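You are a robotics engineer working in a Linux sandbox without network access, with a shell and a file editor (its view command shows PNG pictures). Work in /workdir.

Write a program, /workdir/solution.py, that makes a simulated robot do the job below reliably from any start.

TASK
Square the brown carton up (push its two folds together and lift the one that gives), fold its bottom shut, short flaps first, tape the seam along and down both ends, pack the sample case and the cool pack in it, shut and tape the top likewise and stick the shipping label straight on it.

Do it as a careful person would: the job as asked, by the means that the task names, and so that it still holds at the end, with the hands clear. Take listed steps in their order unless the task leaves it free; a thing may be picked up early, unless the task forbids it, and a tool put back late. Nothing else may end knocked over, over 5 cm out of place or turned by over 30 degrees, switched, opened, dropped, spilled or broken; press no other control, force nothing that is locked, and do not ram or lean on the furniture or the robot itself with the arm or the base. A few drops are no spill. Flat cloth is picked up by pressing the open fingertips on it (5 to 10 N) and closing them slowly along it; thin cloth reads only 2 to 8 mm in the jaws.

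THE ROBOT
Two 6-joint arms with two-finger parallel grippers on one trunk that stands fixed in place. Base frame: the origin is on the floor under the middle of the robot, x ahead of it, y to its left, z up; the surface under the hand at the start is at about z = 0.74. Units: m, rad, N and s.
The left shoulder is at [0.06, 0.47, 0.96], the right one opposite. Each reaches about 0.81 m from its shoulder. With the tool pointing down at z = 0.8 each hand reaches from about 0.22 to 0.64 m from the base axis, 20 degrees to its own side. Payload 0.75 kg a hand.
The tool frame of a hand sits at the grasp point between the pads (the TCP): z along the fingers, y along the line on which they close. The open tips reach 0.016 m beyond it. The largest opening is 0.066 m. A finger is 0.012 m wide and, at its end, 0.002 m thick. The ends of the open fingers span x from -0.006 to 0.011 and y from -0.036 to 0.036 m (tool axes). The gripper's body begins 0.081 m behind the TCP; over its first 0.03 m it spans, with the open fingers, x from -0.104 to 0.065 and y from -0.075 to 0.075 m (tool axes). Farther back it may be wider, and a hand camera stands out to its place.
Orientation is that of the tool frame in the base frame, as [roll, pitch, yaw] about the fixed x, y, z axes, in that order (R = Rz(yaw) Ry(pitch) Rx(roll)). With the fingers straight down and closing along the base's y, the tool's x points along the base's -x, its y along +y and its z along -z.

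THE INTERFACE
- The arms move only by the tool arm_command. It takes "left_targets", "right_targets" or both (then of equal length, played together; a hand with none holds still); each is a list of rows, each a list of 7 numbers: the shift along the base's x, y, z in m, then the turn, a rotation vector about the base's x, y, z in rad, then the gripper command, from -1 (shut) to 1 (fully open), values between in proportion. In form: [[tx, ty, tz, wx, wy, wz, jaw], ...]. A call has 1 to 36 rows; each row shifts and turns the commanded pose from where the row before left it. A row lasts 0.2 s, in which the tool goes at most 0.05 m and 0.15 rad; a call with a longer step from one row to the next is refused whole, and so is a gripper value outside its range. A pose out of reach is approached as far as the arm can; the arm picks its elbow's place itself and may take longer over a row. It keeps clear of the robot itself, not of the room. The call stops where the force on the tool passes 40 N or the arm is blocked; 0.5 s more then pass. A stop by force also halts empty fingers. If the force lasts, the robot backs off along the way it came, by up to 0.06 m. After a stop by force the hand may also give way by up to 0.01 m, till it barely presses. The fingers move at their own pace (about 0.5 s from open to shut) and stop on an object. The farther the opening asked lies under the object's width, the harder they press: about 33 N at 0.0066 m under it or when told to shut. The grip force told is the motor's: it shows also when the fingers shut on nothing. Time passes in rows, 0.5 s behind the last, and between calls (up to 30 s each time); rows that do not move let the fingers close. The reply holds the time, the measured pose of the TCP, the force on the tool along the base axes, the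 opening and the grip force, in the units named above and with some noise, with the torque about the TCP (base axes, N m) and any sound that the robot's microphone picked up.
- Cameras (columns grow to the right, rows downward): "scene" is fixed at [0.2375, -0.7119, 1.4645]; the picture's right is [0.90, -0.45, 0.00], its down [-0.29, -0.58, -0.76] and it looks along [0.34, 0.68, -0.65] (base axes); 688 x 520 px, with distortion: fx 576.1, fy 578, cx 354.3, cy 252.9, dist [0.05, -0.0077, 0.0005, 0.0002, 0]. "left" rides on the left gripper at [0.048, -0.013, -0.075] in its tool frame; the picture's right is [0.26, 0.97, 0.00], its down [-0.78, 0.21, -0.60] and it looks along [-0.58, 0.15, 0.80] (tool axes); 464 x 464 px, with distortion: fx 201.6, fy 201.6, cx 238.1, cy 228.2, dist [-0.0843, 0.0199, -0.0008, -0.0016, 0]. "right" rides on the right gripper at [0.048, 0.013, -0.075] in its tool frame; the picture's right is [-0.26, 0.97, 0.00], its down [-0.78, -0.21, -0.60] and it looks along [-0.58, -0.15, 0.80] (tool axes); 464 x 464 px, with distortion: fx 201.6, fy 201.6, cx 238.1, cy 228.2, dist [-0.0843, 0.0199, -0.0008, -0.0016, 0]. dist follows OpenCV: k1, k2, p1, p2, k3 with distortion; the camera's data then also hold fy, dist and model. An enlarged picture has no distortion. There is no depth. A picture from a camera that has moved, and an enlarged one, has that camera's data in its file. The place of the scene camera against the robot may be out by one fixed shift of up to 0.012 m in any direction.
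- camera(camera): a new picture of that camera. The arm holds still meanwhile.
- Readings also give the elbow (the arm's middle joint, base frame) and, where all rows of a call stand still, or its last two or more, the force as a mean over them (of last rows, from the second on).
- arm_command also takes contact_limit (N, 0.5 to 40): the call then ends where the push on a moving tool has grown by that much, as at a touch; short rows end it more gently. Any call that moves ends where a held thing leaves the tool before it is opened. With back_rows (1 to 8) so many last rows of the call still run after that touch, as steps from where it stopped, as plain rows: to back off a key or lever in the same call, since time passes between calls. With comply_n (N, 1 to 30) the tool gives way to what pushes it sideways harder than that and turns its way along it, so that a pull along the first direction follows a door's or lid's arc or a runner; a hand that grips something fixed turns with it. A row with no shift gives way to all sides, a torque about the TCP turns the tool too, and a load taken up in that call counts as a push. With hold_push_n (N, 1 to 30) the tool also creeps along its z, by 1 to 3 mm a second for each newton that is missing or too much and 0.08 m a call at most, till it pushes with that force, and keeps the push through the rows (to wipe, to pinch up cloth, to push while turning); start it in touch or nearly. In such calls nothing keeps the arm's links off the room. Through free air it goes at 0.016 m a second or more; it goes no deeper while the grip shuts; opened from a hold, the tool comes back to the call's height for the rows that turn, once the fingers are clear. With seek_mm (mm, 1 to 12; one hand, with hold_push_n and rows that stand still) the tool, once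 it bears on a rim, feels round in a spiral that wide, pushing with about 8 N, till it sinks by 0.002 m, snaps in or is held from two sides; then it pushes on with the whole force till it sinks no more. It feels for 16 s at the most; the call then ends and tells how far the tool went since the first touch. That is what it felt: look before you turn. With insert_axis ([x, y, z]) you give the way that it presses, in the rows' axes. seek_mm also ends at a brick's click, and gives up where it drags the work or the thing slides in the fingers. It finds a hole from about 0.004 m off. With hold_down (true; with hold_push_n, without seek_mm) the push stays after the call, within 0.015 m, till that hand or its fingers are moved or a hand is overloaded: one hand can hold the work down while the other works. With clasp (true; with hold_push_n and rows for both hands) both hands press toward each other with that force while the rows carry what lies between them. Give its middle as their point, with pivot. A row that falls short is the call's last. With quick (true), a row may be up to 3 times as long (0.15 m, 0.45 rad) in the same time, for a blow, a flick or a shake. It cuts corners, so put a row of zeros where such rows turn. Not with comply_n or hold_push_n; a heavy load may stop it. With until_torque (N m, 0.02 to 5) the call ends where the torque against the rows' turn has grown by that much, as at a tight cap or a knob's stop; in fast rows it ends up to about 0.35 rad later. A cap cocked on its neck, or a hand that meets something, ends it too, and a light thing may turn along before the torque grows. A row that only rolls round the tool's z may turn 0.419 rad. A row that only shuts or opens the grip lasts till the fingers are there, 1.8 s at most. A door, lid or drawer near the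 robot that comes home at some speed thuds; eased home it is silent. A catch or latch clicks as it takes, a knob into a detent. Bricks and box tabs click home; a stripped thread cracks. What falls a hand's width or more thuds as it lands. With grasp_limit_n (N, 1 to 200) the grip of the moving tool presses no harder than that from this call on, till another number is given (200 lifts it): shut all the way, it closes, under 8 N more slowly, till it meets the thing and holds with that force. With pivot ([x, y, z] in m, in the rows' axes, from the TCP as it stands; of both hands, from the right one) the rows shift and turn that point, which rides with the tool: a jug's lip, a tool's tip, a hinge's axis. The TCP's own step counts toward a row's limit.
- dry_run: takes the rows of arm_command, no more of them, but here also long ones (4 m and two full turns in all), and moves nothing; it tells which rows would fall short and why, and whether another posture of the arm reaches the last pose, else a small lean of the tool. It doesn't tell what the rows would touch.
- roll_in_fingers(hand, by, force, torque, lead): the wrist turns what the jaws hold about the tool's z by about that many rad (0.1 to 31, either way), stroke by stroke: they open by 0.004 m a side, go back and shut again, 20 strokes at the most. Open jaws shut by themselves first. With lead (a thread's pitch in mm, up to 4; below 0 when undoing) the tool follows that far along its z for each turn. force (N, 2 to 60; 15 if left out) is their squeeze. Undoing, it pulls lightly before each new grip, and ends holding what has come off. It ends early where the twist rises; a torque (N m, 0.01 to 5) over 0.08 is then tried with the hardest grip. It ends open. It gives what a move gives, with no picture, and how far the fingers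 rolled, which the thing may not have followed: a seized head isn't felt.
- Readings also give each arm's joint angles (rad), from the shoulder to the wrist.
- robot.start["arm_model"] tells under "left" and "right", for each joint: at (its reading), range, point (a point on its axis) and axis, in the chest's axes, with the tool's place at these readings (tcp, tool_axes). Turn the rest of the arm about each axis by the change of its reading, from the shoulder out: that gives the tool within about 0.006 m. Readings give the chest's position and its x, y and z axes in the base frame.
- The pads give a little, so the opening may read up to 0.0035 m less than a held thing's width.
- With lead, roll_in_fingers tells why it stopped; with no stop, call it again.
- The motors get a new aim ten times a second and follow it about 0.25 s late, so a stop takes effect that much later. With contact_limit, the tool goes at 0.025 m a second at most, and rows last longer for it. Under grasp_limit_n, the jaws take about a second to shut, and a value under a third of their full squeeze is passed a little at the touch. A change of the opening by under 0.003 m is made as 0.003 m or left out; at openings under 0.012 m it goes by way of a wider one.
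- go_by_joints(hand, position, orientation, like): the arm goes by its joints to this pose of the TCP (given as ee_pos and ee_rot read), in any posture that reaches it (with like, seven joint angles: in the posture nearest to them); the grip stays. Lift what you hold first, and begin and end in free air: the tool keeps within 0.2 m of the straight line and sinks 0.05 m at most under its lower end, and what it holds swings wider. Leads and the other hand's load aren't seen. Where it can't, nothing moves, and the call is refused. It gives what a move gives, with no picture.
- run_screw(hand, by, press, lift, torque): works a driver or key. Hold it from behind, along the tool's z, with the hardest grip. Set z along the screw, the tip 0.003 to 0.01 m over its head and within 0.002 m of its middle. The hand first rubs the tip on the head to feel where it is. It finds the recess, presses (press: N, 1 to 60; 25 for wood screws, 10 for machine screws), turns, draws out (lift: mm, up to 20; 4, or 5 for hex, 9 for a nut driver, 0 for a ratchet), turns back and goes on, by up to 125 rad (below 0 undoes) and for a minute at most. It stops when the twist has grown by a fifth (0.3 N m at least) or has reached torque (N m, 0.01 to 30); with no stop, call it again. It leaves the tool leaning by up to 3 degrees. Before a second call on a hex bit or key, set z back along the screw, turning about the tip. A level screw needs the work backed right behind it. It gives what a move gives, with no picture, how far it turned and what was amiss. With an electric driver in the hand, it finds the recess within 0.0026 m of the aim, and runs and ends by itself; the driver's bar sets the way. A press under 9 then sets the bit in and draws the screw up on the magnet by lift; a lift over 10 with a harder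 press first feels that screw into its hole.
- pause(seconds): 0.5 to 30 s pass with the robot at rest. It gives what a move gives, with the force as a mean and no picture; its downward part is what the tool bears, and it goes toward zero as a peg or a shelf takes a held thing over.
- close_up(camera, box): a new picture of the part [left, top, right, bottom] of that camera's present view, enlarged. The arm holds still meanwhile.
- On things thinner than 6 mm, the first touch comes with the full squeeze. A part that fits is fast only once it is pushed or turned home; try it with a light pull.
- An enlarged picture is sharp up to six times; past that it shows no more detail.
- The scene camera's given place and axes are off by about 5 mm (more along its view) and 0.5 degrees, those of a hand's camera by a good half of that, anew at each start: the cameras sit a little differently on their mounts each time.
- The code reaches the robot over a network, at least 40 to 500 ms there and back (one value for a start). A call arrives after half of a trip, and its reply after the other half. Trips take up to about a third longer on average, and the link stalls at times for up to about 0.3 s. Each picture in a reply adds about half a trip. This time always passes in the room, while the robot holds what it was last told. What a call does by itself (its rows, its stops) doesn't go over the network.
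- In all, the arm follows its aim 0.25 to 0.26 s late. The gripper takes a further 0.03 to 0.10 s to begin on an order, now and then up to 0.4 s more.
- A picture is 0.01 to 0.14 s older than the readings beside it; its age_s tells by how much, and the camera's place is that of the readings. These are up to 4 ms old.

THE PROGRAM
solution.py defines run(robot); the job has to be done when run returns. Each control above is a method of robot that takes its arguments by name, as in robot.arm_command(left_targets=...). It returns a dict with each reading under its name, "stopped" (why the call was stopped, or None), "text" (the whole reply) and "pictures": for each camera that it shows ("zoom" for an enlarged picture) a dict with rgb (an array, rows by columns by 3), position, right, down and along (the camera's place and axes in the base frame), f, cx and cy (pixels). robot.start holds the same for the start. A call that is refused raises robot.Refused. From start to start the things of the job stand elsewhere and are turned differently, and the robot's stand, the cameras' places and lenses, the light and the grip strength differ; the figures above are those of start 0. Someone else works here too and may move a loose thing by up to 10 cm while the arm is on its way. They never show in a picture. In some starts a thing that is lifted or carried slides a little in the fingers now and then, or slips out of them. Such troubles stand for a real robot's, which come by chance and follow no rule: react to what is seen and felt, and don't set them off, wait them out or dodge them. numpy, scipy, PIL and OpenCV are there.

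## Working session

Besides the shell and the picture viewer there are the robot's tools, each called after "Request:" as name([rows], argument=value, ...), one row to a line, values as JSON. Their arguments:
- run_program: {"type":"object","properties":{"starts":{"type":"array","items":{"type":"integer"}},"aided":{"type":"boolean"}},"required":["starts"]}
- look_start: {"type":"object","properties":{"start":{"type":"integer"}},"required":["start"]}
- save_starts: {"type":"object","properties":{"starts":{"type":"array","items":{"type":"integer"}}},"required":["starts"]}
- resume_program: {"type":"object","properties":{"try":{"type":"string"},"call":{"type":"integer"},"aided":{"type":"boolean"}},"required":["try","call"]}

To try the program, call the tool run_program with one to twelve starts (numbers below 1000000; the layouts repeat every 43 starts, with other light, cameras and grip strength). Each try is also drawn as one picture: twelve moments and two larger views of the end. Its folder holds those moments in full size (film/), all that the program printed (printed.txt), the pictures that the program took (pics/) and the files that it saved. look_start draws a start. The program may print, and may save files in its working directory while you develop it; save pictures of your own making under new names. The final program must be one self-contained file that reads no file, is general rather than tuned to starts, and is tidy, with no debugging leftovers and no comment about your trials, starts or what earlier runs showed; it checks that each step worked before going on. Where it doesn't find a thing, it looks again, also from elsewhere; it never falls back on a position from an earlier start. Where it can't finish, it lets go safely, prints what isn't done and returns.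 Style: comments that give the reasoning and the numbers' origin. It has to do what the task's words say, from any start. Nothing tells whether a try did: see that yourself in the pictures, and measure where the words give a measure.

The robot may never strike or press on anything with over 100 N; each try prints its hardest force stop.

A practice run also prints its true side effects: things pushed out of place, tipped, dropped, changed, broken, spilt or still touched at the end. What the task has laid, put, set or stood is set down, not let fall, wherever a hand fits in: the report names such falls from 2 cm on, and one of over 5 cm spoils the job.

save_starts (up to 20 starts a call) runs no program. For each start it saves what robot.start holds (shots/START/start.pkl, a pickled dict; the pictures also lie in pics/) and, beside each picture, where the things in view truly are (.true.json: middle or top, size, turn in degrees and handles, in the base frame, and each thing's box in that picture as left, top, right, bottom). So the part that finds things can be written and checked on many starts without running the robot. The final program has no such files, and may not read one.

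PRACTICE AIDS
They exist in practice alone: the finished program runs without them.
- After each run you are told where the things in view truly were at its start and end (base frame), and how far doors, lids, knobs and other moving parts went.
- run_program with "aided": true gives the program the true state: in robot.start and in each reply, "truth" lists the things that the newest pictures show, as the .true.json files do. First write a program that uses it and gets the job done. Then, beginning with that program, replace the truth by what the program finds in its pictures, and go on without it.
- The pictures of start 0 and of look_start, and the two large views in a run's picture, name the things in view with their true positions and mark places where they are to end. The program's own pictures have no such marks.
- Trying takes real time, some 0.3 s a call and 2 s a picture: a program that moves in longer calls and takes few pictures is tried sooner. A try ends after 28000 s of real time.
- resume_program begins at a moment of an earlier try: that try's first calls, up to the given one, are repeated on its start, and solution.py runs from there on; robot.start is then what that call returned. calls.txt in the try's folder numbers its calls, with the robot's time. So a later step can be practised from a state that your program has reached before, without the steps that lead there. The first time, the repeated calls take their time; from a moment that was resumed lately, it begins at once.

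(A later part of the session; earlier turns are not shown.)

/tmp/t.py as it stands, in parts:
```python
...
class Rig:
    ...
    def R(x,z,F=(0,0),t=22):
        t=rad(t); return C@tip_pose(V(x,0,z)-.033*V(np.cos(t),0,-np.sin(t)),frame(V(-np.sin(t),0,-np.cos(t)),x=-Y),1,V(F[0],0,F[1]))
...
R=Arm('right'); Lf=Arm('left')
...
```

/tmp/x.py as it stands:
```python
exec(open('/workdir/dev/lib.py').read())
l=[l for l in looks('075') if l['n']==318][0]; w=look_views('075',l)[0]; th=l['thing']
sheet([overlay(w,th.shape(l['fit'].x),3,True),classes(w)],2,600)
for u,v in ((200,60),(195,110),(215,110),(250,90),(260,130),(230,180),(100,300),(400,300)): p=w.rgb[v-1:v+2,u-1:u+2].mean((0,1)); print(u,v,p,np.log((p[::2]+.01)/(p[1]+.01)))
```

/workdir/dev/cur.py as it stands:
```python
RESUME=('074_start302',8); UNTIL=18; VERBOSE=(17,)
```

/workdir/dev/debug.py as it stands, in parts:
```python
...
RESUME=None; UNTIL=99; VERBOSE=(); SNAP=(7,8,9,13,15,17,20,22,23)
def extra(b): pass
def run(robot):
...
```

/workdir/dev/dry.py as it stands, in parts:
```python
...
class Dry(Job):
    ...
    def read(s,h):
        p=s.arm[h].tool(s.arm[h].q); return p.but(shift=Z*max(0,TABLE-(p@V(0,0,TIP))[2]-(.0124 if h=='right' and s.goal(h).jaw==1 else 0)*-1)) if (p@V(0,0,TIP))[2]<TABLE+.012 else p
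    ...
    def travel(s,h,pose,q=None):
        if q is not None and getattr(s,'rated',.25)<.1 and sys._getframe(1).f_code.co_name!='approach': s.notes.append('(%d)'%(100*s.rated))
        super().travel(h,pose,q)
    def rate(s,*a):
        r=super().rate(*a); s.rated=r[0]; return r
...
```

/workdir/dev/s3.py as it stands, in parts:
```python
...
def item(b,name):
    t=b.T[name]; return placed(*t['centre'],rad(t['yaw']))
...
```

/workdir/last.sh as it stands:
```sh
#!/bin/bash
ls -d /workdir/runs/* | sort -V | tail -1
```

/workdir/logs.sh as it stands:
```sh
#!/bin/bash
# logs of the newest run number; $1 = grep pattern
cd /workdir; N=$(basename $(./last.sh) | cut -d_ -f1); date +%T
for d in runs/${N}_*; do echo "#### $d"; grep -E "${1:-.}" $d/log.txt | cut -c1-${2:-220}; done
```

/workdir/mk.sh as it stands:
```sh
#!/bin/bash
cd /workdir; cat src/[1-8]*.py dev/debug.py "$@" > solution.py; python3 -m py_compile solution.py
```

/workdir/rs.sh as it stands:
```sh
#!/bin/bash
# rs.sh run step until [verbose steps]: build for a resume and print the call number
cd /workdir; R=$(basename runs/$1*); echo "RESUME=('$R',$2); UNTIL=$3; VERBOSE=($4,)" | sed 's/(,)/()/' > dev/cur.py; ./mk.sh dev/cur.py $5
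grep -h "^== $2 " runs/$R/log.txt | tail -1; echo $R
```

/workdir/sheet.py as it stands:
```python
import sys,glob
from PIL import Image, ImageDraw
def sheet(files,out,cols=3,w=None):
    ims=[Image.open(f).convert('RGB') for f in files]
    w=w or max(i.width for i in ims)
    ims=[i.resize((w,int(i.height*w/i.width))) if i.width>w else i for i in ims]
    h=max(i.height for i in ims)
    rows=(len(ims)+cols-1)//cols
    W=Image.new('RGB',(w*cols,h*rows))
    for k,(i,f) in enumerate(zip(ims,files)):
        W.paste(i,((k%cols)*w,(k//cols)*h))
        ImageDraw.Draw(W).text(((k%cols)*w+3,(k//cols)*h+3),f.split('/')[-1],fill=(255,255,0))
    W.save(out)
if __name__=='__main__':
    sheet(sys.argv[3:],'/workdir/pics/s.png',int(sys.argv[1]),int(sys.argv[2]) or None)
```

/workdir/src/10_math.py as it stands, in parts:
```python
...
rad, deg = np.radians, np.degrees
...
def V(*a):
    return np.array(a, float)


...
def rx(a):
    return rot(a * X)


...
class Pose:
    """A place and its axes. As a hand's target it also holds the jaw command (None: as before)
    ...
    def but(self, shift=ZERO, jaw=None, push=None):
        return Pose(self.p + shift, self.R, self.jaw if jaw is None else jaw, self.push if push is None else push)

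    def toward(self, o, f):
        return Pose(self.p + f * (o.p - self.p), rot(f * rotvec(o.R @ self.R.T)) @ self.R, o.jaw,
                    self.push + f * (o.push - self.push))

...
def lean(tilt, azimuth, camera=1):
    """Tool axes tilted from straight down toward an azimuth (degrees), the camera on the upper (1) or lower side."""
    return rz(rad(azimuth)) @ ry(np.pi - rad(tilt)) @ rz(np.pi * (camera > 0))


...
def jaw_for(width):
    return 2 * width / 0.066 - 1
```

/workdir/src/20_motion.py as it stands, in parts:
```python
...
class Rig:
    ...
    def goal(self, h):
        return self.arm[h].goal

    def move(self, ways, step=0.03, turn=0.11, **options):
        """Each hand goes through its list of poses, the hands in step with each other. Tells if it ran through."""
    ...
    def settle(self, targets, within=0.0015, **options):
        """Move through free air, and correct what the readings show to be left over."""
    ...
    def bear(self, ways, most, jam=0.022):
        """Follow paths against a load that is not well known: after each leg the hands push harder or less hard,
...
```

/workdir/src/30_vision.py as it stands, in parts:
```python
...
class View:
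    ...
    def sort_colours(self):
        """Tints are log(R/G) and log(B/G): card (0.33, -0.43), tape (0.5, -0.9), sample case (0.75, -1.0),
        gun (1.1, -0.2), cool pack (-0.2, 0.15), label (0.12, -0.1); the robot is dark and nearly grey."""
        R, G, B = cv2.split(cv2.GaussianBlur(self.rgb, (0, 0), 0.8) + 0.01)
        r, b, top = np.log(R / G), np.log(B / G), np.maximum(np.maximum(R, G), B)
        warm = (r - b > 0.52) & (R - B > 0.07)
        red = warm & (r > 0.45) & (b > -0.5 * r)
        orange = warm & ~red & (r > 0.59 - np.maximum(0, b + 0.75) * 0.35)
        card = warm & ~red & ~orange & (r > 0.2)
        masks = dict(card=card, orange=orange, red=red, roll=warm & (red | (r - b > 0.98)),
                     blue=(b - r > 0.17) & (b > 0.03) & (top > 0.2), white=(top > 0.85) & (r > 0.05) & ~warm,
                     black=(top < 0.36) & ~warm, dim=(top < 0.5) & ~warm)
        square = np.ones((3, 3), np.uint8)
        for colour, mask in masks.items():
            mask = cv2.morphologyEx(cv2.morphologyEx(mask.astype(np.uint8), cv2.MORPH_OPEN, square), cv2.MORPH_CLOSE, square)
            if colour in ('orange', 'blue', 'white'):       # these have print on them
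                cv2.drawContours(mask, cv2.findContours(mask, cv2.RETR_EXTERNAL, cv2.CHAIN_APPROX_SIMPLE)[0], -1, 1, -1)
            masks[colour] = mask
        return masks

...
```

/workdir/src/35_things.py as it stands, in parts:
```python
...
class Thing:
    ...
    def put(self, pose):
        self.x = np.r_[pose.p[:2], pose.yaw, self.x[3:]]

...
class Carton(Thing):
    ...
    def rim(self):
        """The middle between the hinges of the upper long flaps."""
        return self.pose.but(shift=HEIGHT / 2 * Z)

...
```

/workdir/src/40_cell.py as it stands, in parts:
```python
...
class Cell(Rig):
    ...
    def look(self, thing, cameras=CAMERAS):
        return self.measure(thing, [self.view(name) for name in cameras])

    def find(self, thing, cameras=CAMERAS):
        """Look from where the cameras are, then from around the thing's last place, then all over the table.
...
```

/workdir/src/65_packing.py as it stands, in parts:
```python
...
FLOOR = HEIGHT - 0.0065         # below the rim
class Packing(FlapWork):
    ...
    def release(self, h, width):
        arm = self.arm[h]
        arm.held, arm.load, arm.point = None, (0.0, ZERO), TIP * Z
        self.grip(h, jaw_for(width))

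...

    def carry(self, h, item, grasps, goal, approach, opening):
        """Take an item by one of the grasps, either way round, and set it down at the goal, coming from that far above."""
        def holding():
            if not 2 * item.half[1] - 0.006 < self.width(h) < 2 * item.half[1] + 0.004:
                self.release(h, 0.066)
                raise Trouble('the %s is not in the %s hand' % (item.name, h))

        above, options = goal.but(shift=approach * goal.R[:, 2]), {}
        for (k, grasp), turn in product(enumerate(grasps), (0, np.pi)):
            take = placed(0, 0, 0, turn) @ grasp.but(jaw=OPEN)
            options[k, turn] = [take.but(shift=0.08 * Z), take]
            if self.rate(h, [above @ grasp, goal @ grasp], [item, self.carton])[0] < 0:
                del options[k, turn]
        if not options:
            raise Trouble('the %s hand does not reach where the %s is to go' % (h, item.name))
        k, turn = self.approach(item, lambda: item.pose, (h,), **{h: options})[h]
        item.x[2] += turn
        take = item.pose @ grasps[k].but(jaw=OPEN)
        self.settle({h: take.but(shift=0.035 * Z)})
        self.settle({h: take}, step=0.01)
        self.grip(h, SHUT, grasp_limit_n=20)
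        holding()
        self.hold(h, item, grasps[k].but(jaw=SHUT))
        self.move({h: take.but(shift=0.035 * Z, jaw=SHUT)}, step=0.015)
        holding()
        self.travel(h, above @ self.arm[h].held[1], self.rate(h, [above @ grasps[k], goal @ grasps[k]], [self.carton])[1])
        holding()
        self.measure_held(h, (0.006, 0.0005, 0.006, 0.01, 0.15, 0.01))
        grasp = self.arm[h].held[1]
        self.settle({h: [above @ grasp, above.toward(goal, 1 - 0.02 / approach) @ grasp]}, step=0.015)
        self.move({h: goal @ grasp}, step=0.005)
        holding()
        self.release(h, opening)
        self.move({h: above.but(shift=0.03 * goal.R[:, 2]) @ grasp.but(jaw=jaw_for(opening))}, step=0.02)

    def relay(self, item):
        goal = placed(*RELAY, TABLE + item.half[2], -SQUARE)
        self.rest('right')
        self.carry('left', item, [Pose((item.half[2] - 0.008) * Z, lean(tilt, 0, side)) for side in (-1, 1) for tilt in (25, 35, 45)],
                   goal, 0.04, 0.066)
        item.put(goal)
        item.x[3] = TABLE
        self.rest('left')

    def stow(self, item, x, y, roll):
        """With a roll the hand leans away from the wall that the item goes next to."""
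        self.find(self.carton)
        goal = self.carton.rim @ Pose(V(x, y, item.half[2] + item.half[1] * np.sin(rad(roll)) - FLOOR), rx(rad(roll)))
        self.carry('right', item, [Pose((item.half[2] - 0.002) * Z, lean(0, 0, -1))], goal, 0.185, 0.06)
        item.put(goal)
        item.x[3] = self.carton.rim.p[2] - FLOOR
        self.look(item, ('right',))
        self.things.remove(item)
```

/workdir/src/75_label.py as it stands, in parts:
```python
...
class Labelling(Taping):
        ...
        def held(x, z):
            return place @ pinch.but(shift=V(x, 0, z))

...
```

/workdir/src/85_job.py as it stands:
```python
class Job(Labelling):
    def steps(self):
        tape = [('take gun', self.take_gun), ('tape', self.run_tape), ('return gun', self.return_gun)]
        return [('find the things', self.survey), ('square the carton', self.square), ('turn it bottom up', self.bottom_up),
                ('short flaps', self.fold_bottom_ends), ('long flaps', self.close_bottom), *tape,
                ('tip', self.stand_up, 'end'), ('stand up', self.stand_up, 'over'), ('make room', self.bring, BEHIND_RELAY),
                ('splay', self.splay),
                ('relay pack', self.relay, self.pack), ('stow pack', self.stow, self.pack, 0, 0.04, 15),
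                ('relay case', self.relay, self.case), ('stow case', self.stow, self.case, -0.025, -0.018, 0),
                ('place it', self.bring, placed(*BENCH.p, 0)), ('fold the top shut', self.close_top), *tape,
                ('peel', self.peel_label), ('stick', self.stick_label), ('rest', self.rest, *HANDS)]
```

View /workdir/pics/s.png

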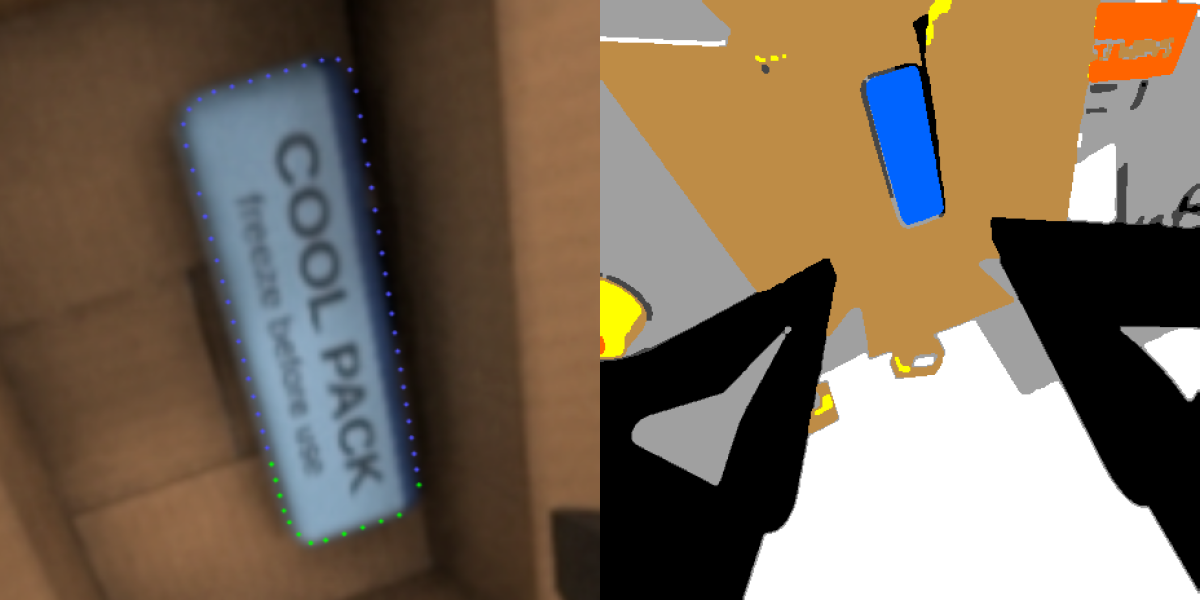

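```bash
cd /workdir && python3 - <<'E'
s=open('src/30_vision.py').read()
s=s.replace("""        square = np.ones((3, 3), np.uint8)
        for colour, mask in masks.items():
""","""        for colour, mask in masks.items():
            square = np.ones((7, 7) if colour == 'dim' else (3, 3), np.uint8)       # blurred edges look dim too
""")
open('src/30_vision.py','w').write(s)
s=open('src/65_packing.py').read()
s=s.replace("def carry(self, h, item, grasps, goal, approach, opening):","def carry(self, h, item, grasps, way, opening):")
s=s.replace('''and set it down at the goal, coming from that far above."""''','''and set it down along a way."""''')
s=s.replace("        above, options = goal.but(shift=approach * goal.R[:, 2]), {}\n","        options = {}\n")
s=s.replace("self.rate(h, [above @ grasp, goal @ grasp], [item, self.carton])","self.rate(h, [pose @ grasp for pose in way], [item, self.carton])")
s=s.replace("self.travel(h, above @ self.arm[h].held[1], self.rate(h, [above @ grasps[k], goal @ grasps[k]], [self.carton])[1])",
 "self.travel(h, way[0] @ grasps[k], self.rate(h, [pose @ grasps[k] for pose in way], [self.carton])[1])")
old=s[s.index("        self.settle({h: [above @ grasp, above"):s.index("    def relay")]
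s=s.replace(old,'''        self.settle({h: [pose @ grasp for pose in way[:-1]]}, step=0.015)
        self.bear({h: [way[-2].toward(way[-1], f) @ grasp for f in (0.5, 1)]}, 2)
        holding()
        self.release(h, opening)
        self.move({h: [pose @ grasp.but(jaw=jaw_for(opening)) for pose in way[-2::-1]]}, step=0.02)
        item.put(way[-1])

''')
s=s.replace("""                   goal, 0.04, 0.066)
        item.put(goal)
""","""                   [goal.but(shift=z * Z) for z in (0.06, 0.02, 0)], 0.066)
""")
old=s[s.index("    def stow("):]
s=s.replace(old,'''    def stow(self, item, x, y, roll):
        """The fingers are thick, so the hand leans away from the wall that the item goes next to."""
        carton = self.carton
        self.find(carton)
        low = item.half[2] + item.half[1] * abs(np.sin(rad(roll))) - FLOOR
        way = [carton.rim @ Pose(V(x, y * share, low + z), rx(rad(roll) * turn))
               for z, share, turn in ((0.185, 0, roll > 0), (0.045, 0.75 if roll > 0 else 1, 1), (0, 1, 1))]
        self.carry('right', item, [Pose((item.half[2] - 0.002) * Z, lean(0, 0, -1))], way, 0.06)
        item.x[3] = carton.rim.p[2] - FLOOR
        self.look(item, ('right',))
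        self.things.remove(item)
''')
open('src/65_packing.py','w').write(s)
s=open('src/85_job.py').read()
s=s.replace("self.pack, 0, 0.04, 15)","self.pack, -0.015, 0.037, 18)").replace("self.case, -0.025, -0.018, 0)","self.case, -0.025, -0.028, -8)")
open('src/85_job.py','w').write(s)
E
python3 /tmp/x.py >/dev/null; OMP_NUM_THREADS=1 python3 dev/dry.py 0 5; ./rs.sh 075 13 18 17
```

```text
== 13 stow pack (call 298, t 601, real 189)
075_start302
```

```bash
cd /workdir && python3 - <<'E'
s=open('src/65_packing.py').read()
old=s[s.index("        way = [carton.rim @ Pose(V(x, y * share"):s.index("        self.carry('right', item")]
s=s.replace(old,'''        way = [carton.rim @ Pose(V(x, y, low + z), rx(rad(roll)))
               for y, z, roll in ((-0.02, 0.18, max(0, roll)), (y, 0.045, roll), (y, 0, roll))]
''')
open('src/65_packing.py','w').write(s)
E
./rs.sh 075 13 18 17
```

```text
== 13 stow pack (call 298, t 601, real 189)
075_start302
```

Request:
resume_program(try="075_start302", call=298, aided=true)

```text
start 302: the program ran to its end; ended at 835 s after 138 calls; force stops 0; side effects: none; picture: runs/076_start302/film.png
truly, at the start (base frame, m): brown carton middle [0.386, -0.147, 0.742], turned -78.0 degrees; sample case middle [0.446, 0.139, 0.771], turned -103.0 degrees; brown carton inside top [0.342, -0.156, 0.816], turned -78.0 degrees; cool pack middle [0.344, 0.163, 0.761], turned -103.0 degrees; shipping label middle [0.586, 0.09, 0.815], turned -79.0 degrees; cold goods tray middle [0.395, 0.151, 0.748], turned -103.0 degrees; brown carton back wall middle [0.416, -0.288, 0.751], turned to 178.0 degrees (shut 90.0, open 0.0); brown carton back bottom flap middle [0.331, -0.307, 0.751], turned to 0.0 degrees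 (shut 90.0, open 0.0); brown carton front bottom flap middle [0.3, -0.165, 0.742], turned to 0.0 degrees (shut 90.0, open 0.0); brown carton left wall middle [0.379, -0.115, 0.748], turned to 2.0 degrees (shut 90.0, open 0.0); brown carton left bottom flap middle [0.297, -0.132, 0.748], turned to 0.0 degrees (shut 90.0, open 0.0); brown carton left top flap middle [0.46, -0.097, 0.748], turned to 0.0 degrees (shut 90.0, open 0.0); brown carton back top flap middle [0.502, -0.27, 0.751], turned to 0.0 degrees (shut 90.0, open 0.0); brown carton front top flap middle [0.471, -0.128, 0.742], turned to 0.0 degrees (shut 90.0, open 0.0); label feeder middle [0.612, 0.095, 0.777], turned -79.0 degrees; red tape gun middle [0.47, -0.502, 0.769], turned 4.0 degrees
truly, at the end (base frame, m): brown carton middle [0.378, -0.216, 0.792], turned 178.0 degrees; sample case middle [0.356, -0.168, 0.774], turned 178.0 degrees; brown carton inside top [0.381, -0.142, 0.748], turned 178.0 degrees; cool pack middle [0.368, -0.105, 0.764], turned -2.0 degrees; shipping label middle [0.586, 0.09, 0.815], turned -79.0 degrees; brown carton back top flap middle [0.381, -0.097, 0.865], turned to 52.8 degrees (shut 90.0, open 0.0); brown carton front top flap middle [0.379, -0.186, 0.865], turned to 53.5 degrees (shut 90.0, open 0.0); brown carton back wall middle [0.382, -0.067, 0.792], turned to 90.9 degrees (shut 90.0, open 0.0); brown carton right top flap middle [0.31, -0.138, 0.841], turned to 87.7 degrees (shut 90.0, open 0.0); brown carton left top flap middle [0.45, -0.145, 0.841], turned to 87.8 degrees (shut 90.0, open 0.0); brown carton right wall middle [0.273, -0.137, 0.792], turned to 89.1 degrees (shut 90.0, open 0.0); brown carton back bottom flap middle [0.381, -0.104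, 0.742], turned to 90.1 degrees (shut 90.0, open 0.0); brown carton front bottom flap middle [0.38, -0.179, 0.742], turned to 90.1 degrees (shut 90.0, open 0.0); brown carton left wall middle [0.487, -0.146, 0.792], turned to 89.1 degrees (shut 90.0, open 0.0); brown carton left bottom flap middle [0.45, -0.145, 0.745], turned to 89.7 degrees (shut 90.0, open 0.0); cold goods tray middle [0.395, 0.151, 0.748], turned -103.0 degrees
truly, parts that move: brown carton back wall turns from 90 (shut) to 0 (open) degrees: 178 at the start, 90.8 to 178 on the way, 90.9 at the end; brown carton back bottom flap turns from 90 (shut) to 0 (open) degrees: 0 at the start, 0 to 90.3 on the way, 90.1 at the end; brown carton front bottom flap turns from 90 (shut) to 0 (open) degrees: 0 at the start, 0 to 90.3 on the way, 90.1 at the end; brown carton left wall turns from 90 (shut) to 0 (open) degrees: 2 at the start, 2 to 89.2 on the way, 89.1 at the end; brown carton left bottom flap turns from 90 (shut) to 0 (open) degrees: 0 at the start, 0 to 90 on the way, 89.7 at the end; brown carton left top flap turns from 90 (shut) to 0 (open) degrees: 0 at the start, 0 to 145 on the way, 87.8 at the end; brown carton back top flap turns from 90 (shut) to 0 (open) degrees: 0 at the start, -79.7 to 90.6 on the way, 52.8 at the end; brown carton front top flap turns from 90 (shut) to 0 (open) degrees: 0 at the start, -37.7 to 90.8 on the way, 53.5 at the end
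```

```bash
cd /workdir && ./logs.sh . 190 | sed 's/ w0//g; s/bb:90 //; s/fb:90 //; s/lb:[89][09] //; s/rb:[89][09] //; s/ t90//; s/bw:89 //' ; python3 sheet.py 3 460 $(ls runs/076*/pics/*zoom*.png) $(ls runs/076*/pics/*.png | tail -3)
```

```text
11:41:55
#### runs/076_start302
== 13 stow pack (call 298, t 601, real 0)
  [301] saw carton slr 0.87/224 [470 -132] -2 [91 0 1 -45 -38] e[4 2 0] 0.0 | bt:-45 ft:-37 
  [303] saw cool pack r 1.00/81 [274 -111] -90 e[4 1 1] 0.1
  approach {'r': ((0, 3.141592653589793), 12)}
  [319] saw cool pack r 1.00/39 [457 -94] -1 e[4 2 2] -0.5
== 14 relay case (call 320, t 631, real 31)
  [323] saw sample case l 0.95/82 [450 144] 77 e[4 5 2] -0.4
  approach {'l': ((0, 3.141592653589793), 25)}
== 15 stow case (call 339, t 669, real 77)
  [342] saw carton slr 0.89/231 [470 -131] -2 [91 0 1 -45 -38] e[4 2 0] -0.1 | bt:-45 ft:-37 
  [344] saw sample case r 0.83/80 [273 -114] -90 e[3 0 1] 0.4
  approach {'r': ((0, 3.141592653589793), 12)}
  [361] saw sample case r 0.92/58 [445 -159] -1 e[3 1 2] 0.5
== 16 place it (call 362, t 702, real 118)
  [366] saw carton slr 0.92/229 [470 -133] -2 [91 0 2 -45 -37] e[4 0 0] -0.1 | bt:-45 ft:-37 
  approach {'r': ((0, 1), 25)}
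  [377] saw carton slr 0.91/235 [383 -137] -2 [91 0 2 -45 -37] e[4 0 0] 0.2 | bt:-45 ft:-37 
== 17 fold the top shut (call 377, t 719, real 144)
  [382] saw carton slr 0.95/334 [383 -136] -2 [91 -1 1 -45 -37] e[4 1 0] 0.2 | bt:-45 ft:-37 
  approach {'l': (-18, 25), 'r': (25, 25)}
  [383] mv |l[243 -108 897] e[2 0 2] F[-1 6 1] |r[522 -146 899] e[0 2 0] F[-7 -3 0] C[378 -212 792] y178 bt:-45 ft:-37 
  [384] mv |l[243 -110 896] e[1 -2 1] F[0 3 1] |r[522 -147 896] e[0 1 -2] F[6 3 0] C[378 -212 792] y178 bt:-45 ft:-37 
  [385] mv |l[241 -105 889] e[0 3 -6] F[1 -6 -1] |r[522 -148 898] e[0 0 0] F[8 4 -1] C[378 -212 792] y178 bt:-45 ft:-37 
  [386] mv |l[268 -108 894] e[-4 1 -1] F[-4 8 2] |r[494 -148 899] e[1 -2 -1] F[8 4 -2] C[378 -212 792] y178 bt:-45 ft:-37 lt:10 rt:7 
  [387] mv |l[274 -111 892] e[-9 -2 0] F[-6 8 3] |r[485 -151 902] e[6 -5 3] F[11 4 1] C[378 -215 792] y178 bt:-45 ft:-37 lt:16 rt:15 
  [388] mv |l[288 -113 887] e[-5 -3 1] F[-6 7 4] |r[465 -143 895] e[-3 1 0] F[9 5 1] C[378 -216 792] y178 bt:-45 ft:-37 lt:41 rt:34 
  [389] mv |l[295 -113 880] e[-6 -3 1] F[-7 8 5] |r[456 -144 885] e[-1 0 -1] F[9 4 1] C[378 -216 792] y178 bt:-45 ft:-37 lt:56 rt:48 
  [390] mv |l[300 -113 875] e[-6 -3 4] F[-6 1 6] |r[449 -144 875] e[-1 -2 1] F[4 2 3] C[378 -216 792] y178 bt:-45 ft:-37 lt:69 rt:60 
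  [391] mv |l[304 -113 864] e[-6 -3 3] F[-4 4 6] |r[445 -144 864] e[0 -1 3] F[2 0 5] C[378 -216 792] y178 bt:-45 ft:-37 lt:81 rt:81 
  [392] mv |l[319 -107 852] e[7 3 1] F[0 2 6] |r[445 -144 850] e[0 -1 1] F[-2 0 6] C[378 -216 792] y178 bt:-45 ft:-37 lt:98 rt:99 
  [393] mv |l[312 -107 837] e[1 3 -3] F[2 -1 6] |r[448 -144 838] e[0 -1 1] F[-3 -2 5] C[378 -216 792] y178 bt:-45 ft:-37 lt:115 rt:119 
  [394] mv |l[313 -107 836] e[2 3 -3] F[2 -1 5] |r[454 -144 828] e[1 -1 0] F[-5 -2 1] C[378 -216 792] y178 bt:-45 ft:-37 lt:130 rt:119 
  [395] mv |l[313 -107 836] e[2 3 -3] F[3 4 6] |r[462 -145 825] e[4 -2 2] F[-8 -3 4] C[378 -216 792] y178 bt:-45 ft:-37 lt:142 rt:119 
  [396] mv |l[311 -109 837] e[0 1 -2] F[3 3 5] |r[463 -144 825] e[5 -1 2] F[-5 -1 3] C[378 -216 792] y178 bt:-45 ft:-37 lt:143 rt:119 
  [397] mv |l[321 -102 831] e[10 9 -8] F[4 -3 23] C[378 -216 792] y178 bt:-48 ft:-37 lt:143 rt:120 
  [399] mv |r[471 -145 958] e[1 -2 1] F[0 0 -3] C[378 -216 792] y178 bt:-48 ft:-37 lt:87 rt:120 
  [403] saw carton slr 0.93/223 [383 -139] -2 [91 110 84 -47 -38] e[3 2 0] 0.2 | bt:-49 ft:-37 lt:87 rt:120 
  approach {'r': (90, 25)}
  [404] mv |r[366 -288 881] e[-2 0 -1] F[2 0 3] C[378 -216 792] y178 bt:-49 ft:-37 lt:87 rt:120 
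  [405] mv |r[367 -288 880] e[-1 0 -2] F[-1 -1 -1] C[378 -216 792] y178 bt:-49 ft:-37 lt:87 rt:120 
  [406] mv |r[369 -288 883] e[2 0 1] F[-1 0 -3] C[378 -216 792] y178 bt:-49 ft:-37 lt:87 rt:120 
  [407] mv |r[371 -262 905] e[3 0 1] F[0 -1 -4] C[378 -216 792] y178 bt:-49 ft:-24 lt:87 rt:120 
  [408] mv |r[371 -242 914] e[2 -1 0] F[0 -3 -4] C[378 -216 792] y178 bt:-49 ft:-6 lt:87 rt:120 
  [409] mv |r[371 -220 915] e[1 -2 2] F[-3 -4 0] C[378 -216 792] y178 bt:-49 ft:11 lt:87 rt:120 
  [410] mv |r[371 -197 907] e[0 1 2] F[-3 -4 3] C[378 -216 792] y178 bt:-49 ft:31 lt:87 rt:120 
  [411] mv |r[372 -181 894] e[1 2 3] F[-4 -5 6] C[378 -216 792] y178 bt:-49 ft:50 lt:87 rt:120 
  [412] mv |r[372 -172 879] e[0 3 3] F[-2 -2 6] C[378 -216 792] y178 bt:-49 ft:68 lt:88 rt:120 
  [413] mv |r[370 -171 859] e[-2 2 0] F[0 2 5] C[377 -216 792] y178 bt:-49 ft:89 lt:89 rt:120 
  [414] mv |r[370 -171 858] e[-2 2 1] F[-7 -3 21] C[377 -216 792] y178 bt:-49 ft:90 lt:92 rt:120 
  [415] mv |l[283 -109 953] e[-1 1 -2] F[0 -2 -3] C[378 -216 792] y178 bt:-45 ft:90 lt:97 rt:95 
  [419] saw carton slr 0.87/254 [383 -141] -2 [91 110 85 -46 91] e[3 1 0] -0.1 | bt:-45 ft:90 lt:97 rt:95 
  approach {'l': (-75, 25)}
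  [420] mv |l[373 10 875] e[-3 -2 3] F[-2 3 2] C[378 -216 792] y178 bt:-45 ft:90 lt:97 rt:95 
  [421] mv |l[378 13 872] e[2 1 0] F[-3 3 1] C[378 -216 792] y178 bt:-45 ft:90 lt:97 rt:95 
  [422] mv |l[376 13 869] e[0 0 -3] F[0 1 0] C[378 -216 792] y178 bt:-45 ft:90 lt:97 rt:95 
  [423] mv |l[375 -10 897] e[0 0 -1] F[2 0 -4] C[378 -216 792] y178 bt:-34 ft:90 lt:97 rt:95 
  [424] mv |l[378 -29 911] e[4 2 0] F[-3 7 1] C[378 -216 792] y178 bt:-15 ft:90 lt:97 rt:95 
  [425] mv |l[375 -53 913] e[1 1 -1] F[-2 6 -1] C[378 -216 792] y178 bt:6 ft:90 lt:97 rt:95 
  [426] mv |l[375 -78 907] e[2 0 -1] F[-3 9 0] C[378 -216 792] y178 bt:27 ft:90 lt:97 rt:94 
  [427] mv |l[374 -95 896] e[2 0 3] F[-4 7 3] C[378 -216 792] y178 bt:46 ft:90 lt:97 rt:94 
  [428] mv |l[374 -105 883] e[2 -1 6] F[-1 5 5] C[378 -216 792] y178 bt:63 ft:90 lt:97 rt:94 
  [429] mv |l[371 -109 862] e[-1 -2 2] F[0 1 5] C[378 -216 792] y178 bt:86 ft:90 lt:97 rt:94 
  [430] mv |l[371 -109 858] e[-1 -2 1] F[-2 2 8] C[378 -216 792] y178 bt:90 ft:90 lt:97 rt:94 
  [432] mv |l[376 -36 934] e[0 0 -3] F[5 -6 -2] |r[367 -244 938] e[0 1 1] F[5 2 -2] C[378 -216 792] y178 bt:52 ft:53 lt:87 rt:87 
  [435] saw carton slr 0.94/340 [384 -140] -2 [91 86 86 51 52] e[4 2 0] 0.1 | bt:52 ft:53 lt:87 rt:87 
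== 18 take gun (call 436, t 833, real 308)
```

```bash
cd /workdir && sed -i 's/^def extra(b): pass/def extra(b):\n    if UNTIL<99: return\n    for h in HANDS:\n        for k in range(2): b.view_from_elsewhere(h,b.carton.pose.p,.25)\n        b.rest(h)/' dev/debug.py && cat > short.sh <<'E'
#!/bin/bash
/workdir/logs.sh "${1:-.}" ${2:-190} | sed 's/ w0//g; s/[a-z][bt]:\(89\|90\) //g; s/ t90//; s/bw:\(89\|90\|91\) //'
E
chmod +x short.sh; ./rs.sh 076 18 99 21,22
```

```text
== 18 take gun (call 436, t 833, real 308)
076_start302
```

Request:
resume_program(try="076_start302", call=436, aided=true)

```text
start 302: the program ran to its end; ended at 1054 s after 92 calls; force stops 0; side effects: none; picture: runs/077_start302/film.png
truly, at the start (base frame, m): brown carton middle [0.386, -0.147, 0.742], turned -78.0 degrees; sample case middle [0.446, 0.139, 0.771], turned -103.0 degrees; brown carton inside top [0.342, -0.156, 0.816], turned -78.0 degrees; cool pack middle [0.344, 0.163, 0.761], turned -103.0 degrees; shipping label middle [0.586, 0.09, 0.815], turned -79.0 degrees; cold goods tray middle [0.395, 0.151, 0.748], turned -103.0 degrees; brown carton back wall middle [0.416, -0.288, 0.751], turned to 178.0 degrees (shut 90.0, open 0.0); brown carton back bottom flap middle [0.331, -0.307, 0.751], turned to 0.0 degrees (shut 90.0, open 0.0); brown carton front bottom flap middle [0.3, -0.165, 0.742], turned to 0.0 degrees (shut 90.0, open 0.0); brown carton left wall middle [0.379, -0.115, 0.748], turned to 2.0 degrees (shut 90.0, open 0.0); brown carton left bottom flap middle [0.297, -0.132, 0.748], turned to 0.0 degrees (shut 90.0, open 0.0); brown carton left top flap middle [0.46, -0.097, 0.748], turned to 0.0 degrees (shut 90.0, open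 0.0); brown carton back top flap middle [0.502, -0.27, 0.751], turned to 0.0 degrees (shut 90.0, open 0.0); brown carton front top flap middle [0.471, -0.128, 0.742], turned to 0.0 degrees (shut 90.0, open 0.0); label feeder middle [0.612, 0.095, 0.777], turned -79.0 degrees; red tape gun middle [0.47, -0.502, 0.769], turned 4.0 degrees
truly, at the end (base frame, m): brown carton middle [0.378, -0.216, 0.792], turned 178.0 degrees; shipping label middle [0.382, -0.118, 0.845], turned -93.0 degrees; brown carton front top flap middle [0.379, -0.179, 0.843], turned to 90.2 degrees (shut 90.0, open 0.0); brown carton right top flap middle [0.31, -0.138, 0.839], turned to 90.0 degrees (shut 90.0, open 0.0); cold goods tray middle [0.395, 0.151, 0.748], turned -103.0 degrees; brown carton left top flap middle [0.45, -0.145, 0.839], turned to 90.0 degrees (shut 90.0, open 0.0); brown carton back top flap middle [0.38, -0.104, 0.843], turned to 90.3 degrees (shut 90.0, open 0.0); brown carton right wall middle [0.273, -0.137, 0.792], turned to 89.1 degrees (shut 90.0, open 0.0); brown carton back wall middle [0.382, -0.067, 0.792], turned to 90.9 degrees (shut 90.0, open 0.0); red tape gun middle [0.478, -0.505, 0.769], turned 4.0 degrees; brown carton left wall middle [0.487, -0.146, 0.792], turned to 89.1 degrees (shut 90.0, open 0.0); label feeder middle [0.612, 0.095, 0.777], turned -79.0 degrees
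truly, parts that move: brown carton back wall turns from 90 (shut) to 0 (open) degrees: 178 at the start, 90.8 to 178 on the way, 90.9 at the end; brown carton back bottom flap turns from 90 (shut) to 0 (open) degrees: 0 at the start, 0 to 90.1 on the way, 90 at the end; brown carton front bottom flap turns from 90 (shut) to 0 (open) degrees: 0 at the start, 0 to 90.1 on the way, 90 at the end; brown carton left wall turns from 90 (shut) to 0 (open) degrees: 2 at the start, 2 to 89.2 on the way, 89.1 at the end; brown carton left bottom flap turns from 90 (shut) to 0 (open) degrees: 0 at the start, 0 to 89.8 on the way, 89.7 at the end; brown carton left top flap turns from 90 (shut) to 0 (open) degrees: 0 at the start, 0 to 145 on the way, 90 at the end; brown carton back top flap turns from 90 (shut) to 0 (open) degrees: 0 at the start, -49.3 to 90.6 on the way, 90.3 at the end; brown carton front top flap turns from 90 (shut) to 0 (open) degrees: 0 at the start, -37.7 to 90.8 on the way, 90.2 at the end
```

```bash
cd /workdir && ./short.sh; python3 sheet.py 3 460 $(ls runs/077*/pics/*zoom*.png) $(ls runs/077*/pics/*.png | tail -4)
```

```text
11:52:24
#### runs/077_start302
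== 18 take gun (call 436, t 833, real 0)
  [439] saw tape gun r 0.83/140 [472 -505] 4 e[3 0 0] 0.2
  approach {'r': (-15, 25)}
== 19 tape (call 446, t 859, real 27)
  [449] saw carton sl 0.99/250 [384 -140] -2 [91 86 86 51 52] e[4 1 0] -0.0 | bt:52 ft:53 lt:87 rt:87 
  approach {'l': (0, 9)}
  [455] saw carton sl 0.99/213 [384 -140] -2 [91 90 90 90 90] e[4 2 0] -0.0 | 
  [476] heard: snap
  [480] heard: snap
== 20 return gun (call 481, t 943, real 169)
  [490] saw tape gun r 0.86/154 [480 -507] 4 e[2 -2 0] 0.0
== 21 peel (call 491, t 960, real 193)
  [495] saw shipping label sl 0.91/118 [590 94] 11 e[4 4 0] 0.3
  approach {'l': ((22, -75), 19)}
  [496] mv |l[518 153 832] e[0 -2 3] F[-4 2 2] w30 C[378 -216 792] y178 
  [497] mv |l[518 154 830] e[0 0 0] F[1 0 2] w30 C[378 -216 792] y178 
  [498] mv |l[534 119 815] e[-1 -2 0] F[-4 2 2] w30 C[378 -216 792] y178 
  [499] mv |l[535 121 815] e[1 0 0] F[-3 1 1] w30 C[378 -216 792] y178 
  [500] mv |l[535 118 821] e[1 -3 7] F[-7 5 11] w2 C[378 -216 792] y178 
  [501] mv |l[495 115 920] e[0 2 -4] F[3 -2 -4] C[378 -216 792] y178 
== 22 stick (call 501, t 979, real 212)
  [504] saw carton slr 0.98/208 [384 -140] -2 [91 90 90 90 90] e[4 2 0] 0.1 | 
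  [506] mv |l[351 -80 895] e[0 0 0] F[-4 4 2] C[378 -216 792] y178 
  [507] mv |l[341 -78 859] e[3 2 0] F[1 0 4] C[378 -216 792] y178 
  [509] mv |r[429 -129 875] e[0 1 0] F[2 1 2] C[378 -216 792] y178 
  [510] mv |r[429 -130 860] e[-1 -1 0] F[0 -1 8] C[378 -216 792] y178 
  [511] mv |l[341 -78 863] e[3 2 4] F[0 4 10] w10 C[378 -216 792] y178 
  [512] mv |l[316 18 911] e[0 1 -4] F[2 -3 -5] w12 C[378 -216 792] y178 
  [514] mv |r[331 -177 939] e[-1 -1 -1] F[4 3 -1] C[378 -216 792] y178 
== 23 rest (call 515, t 1017, real 279)
== 24 ALL DONE (call 518, t 1032, real 294)
```

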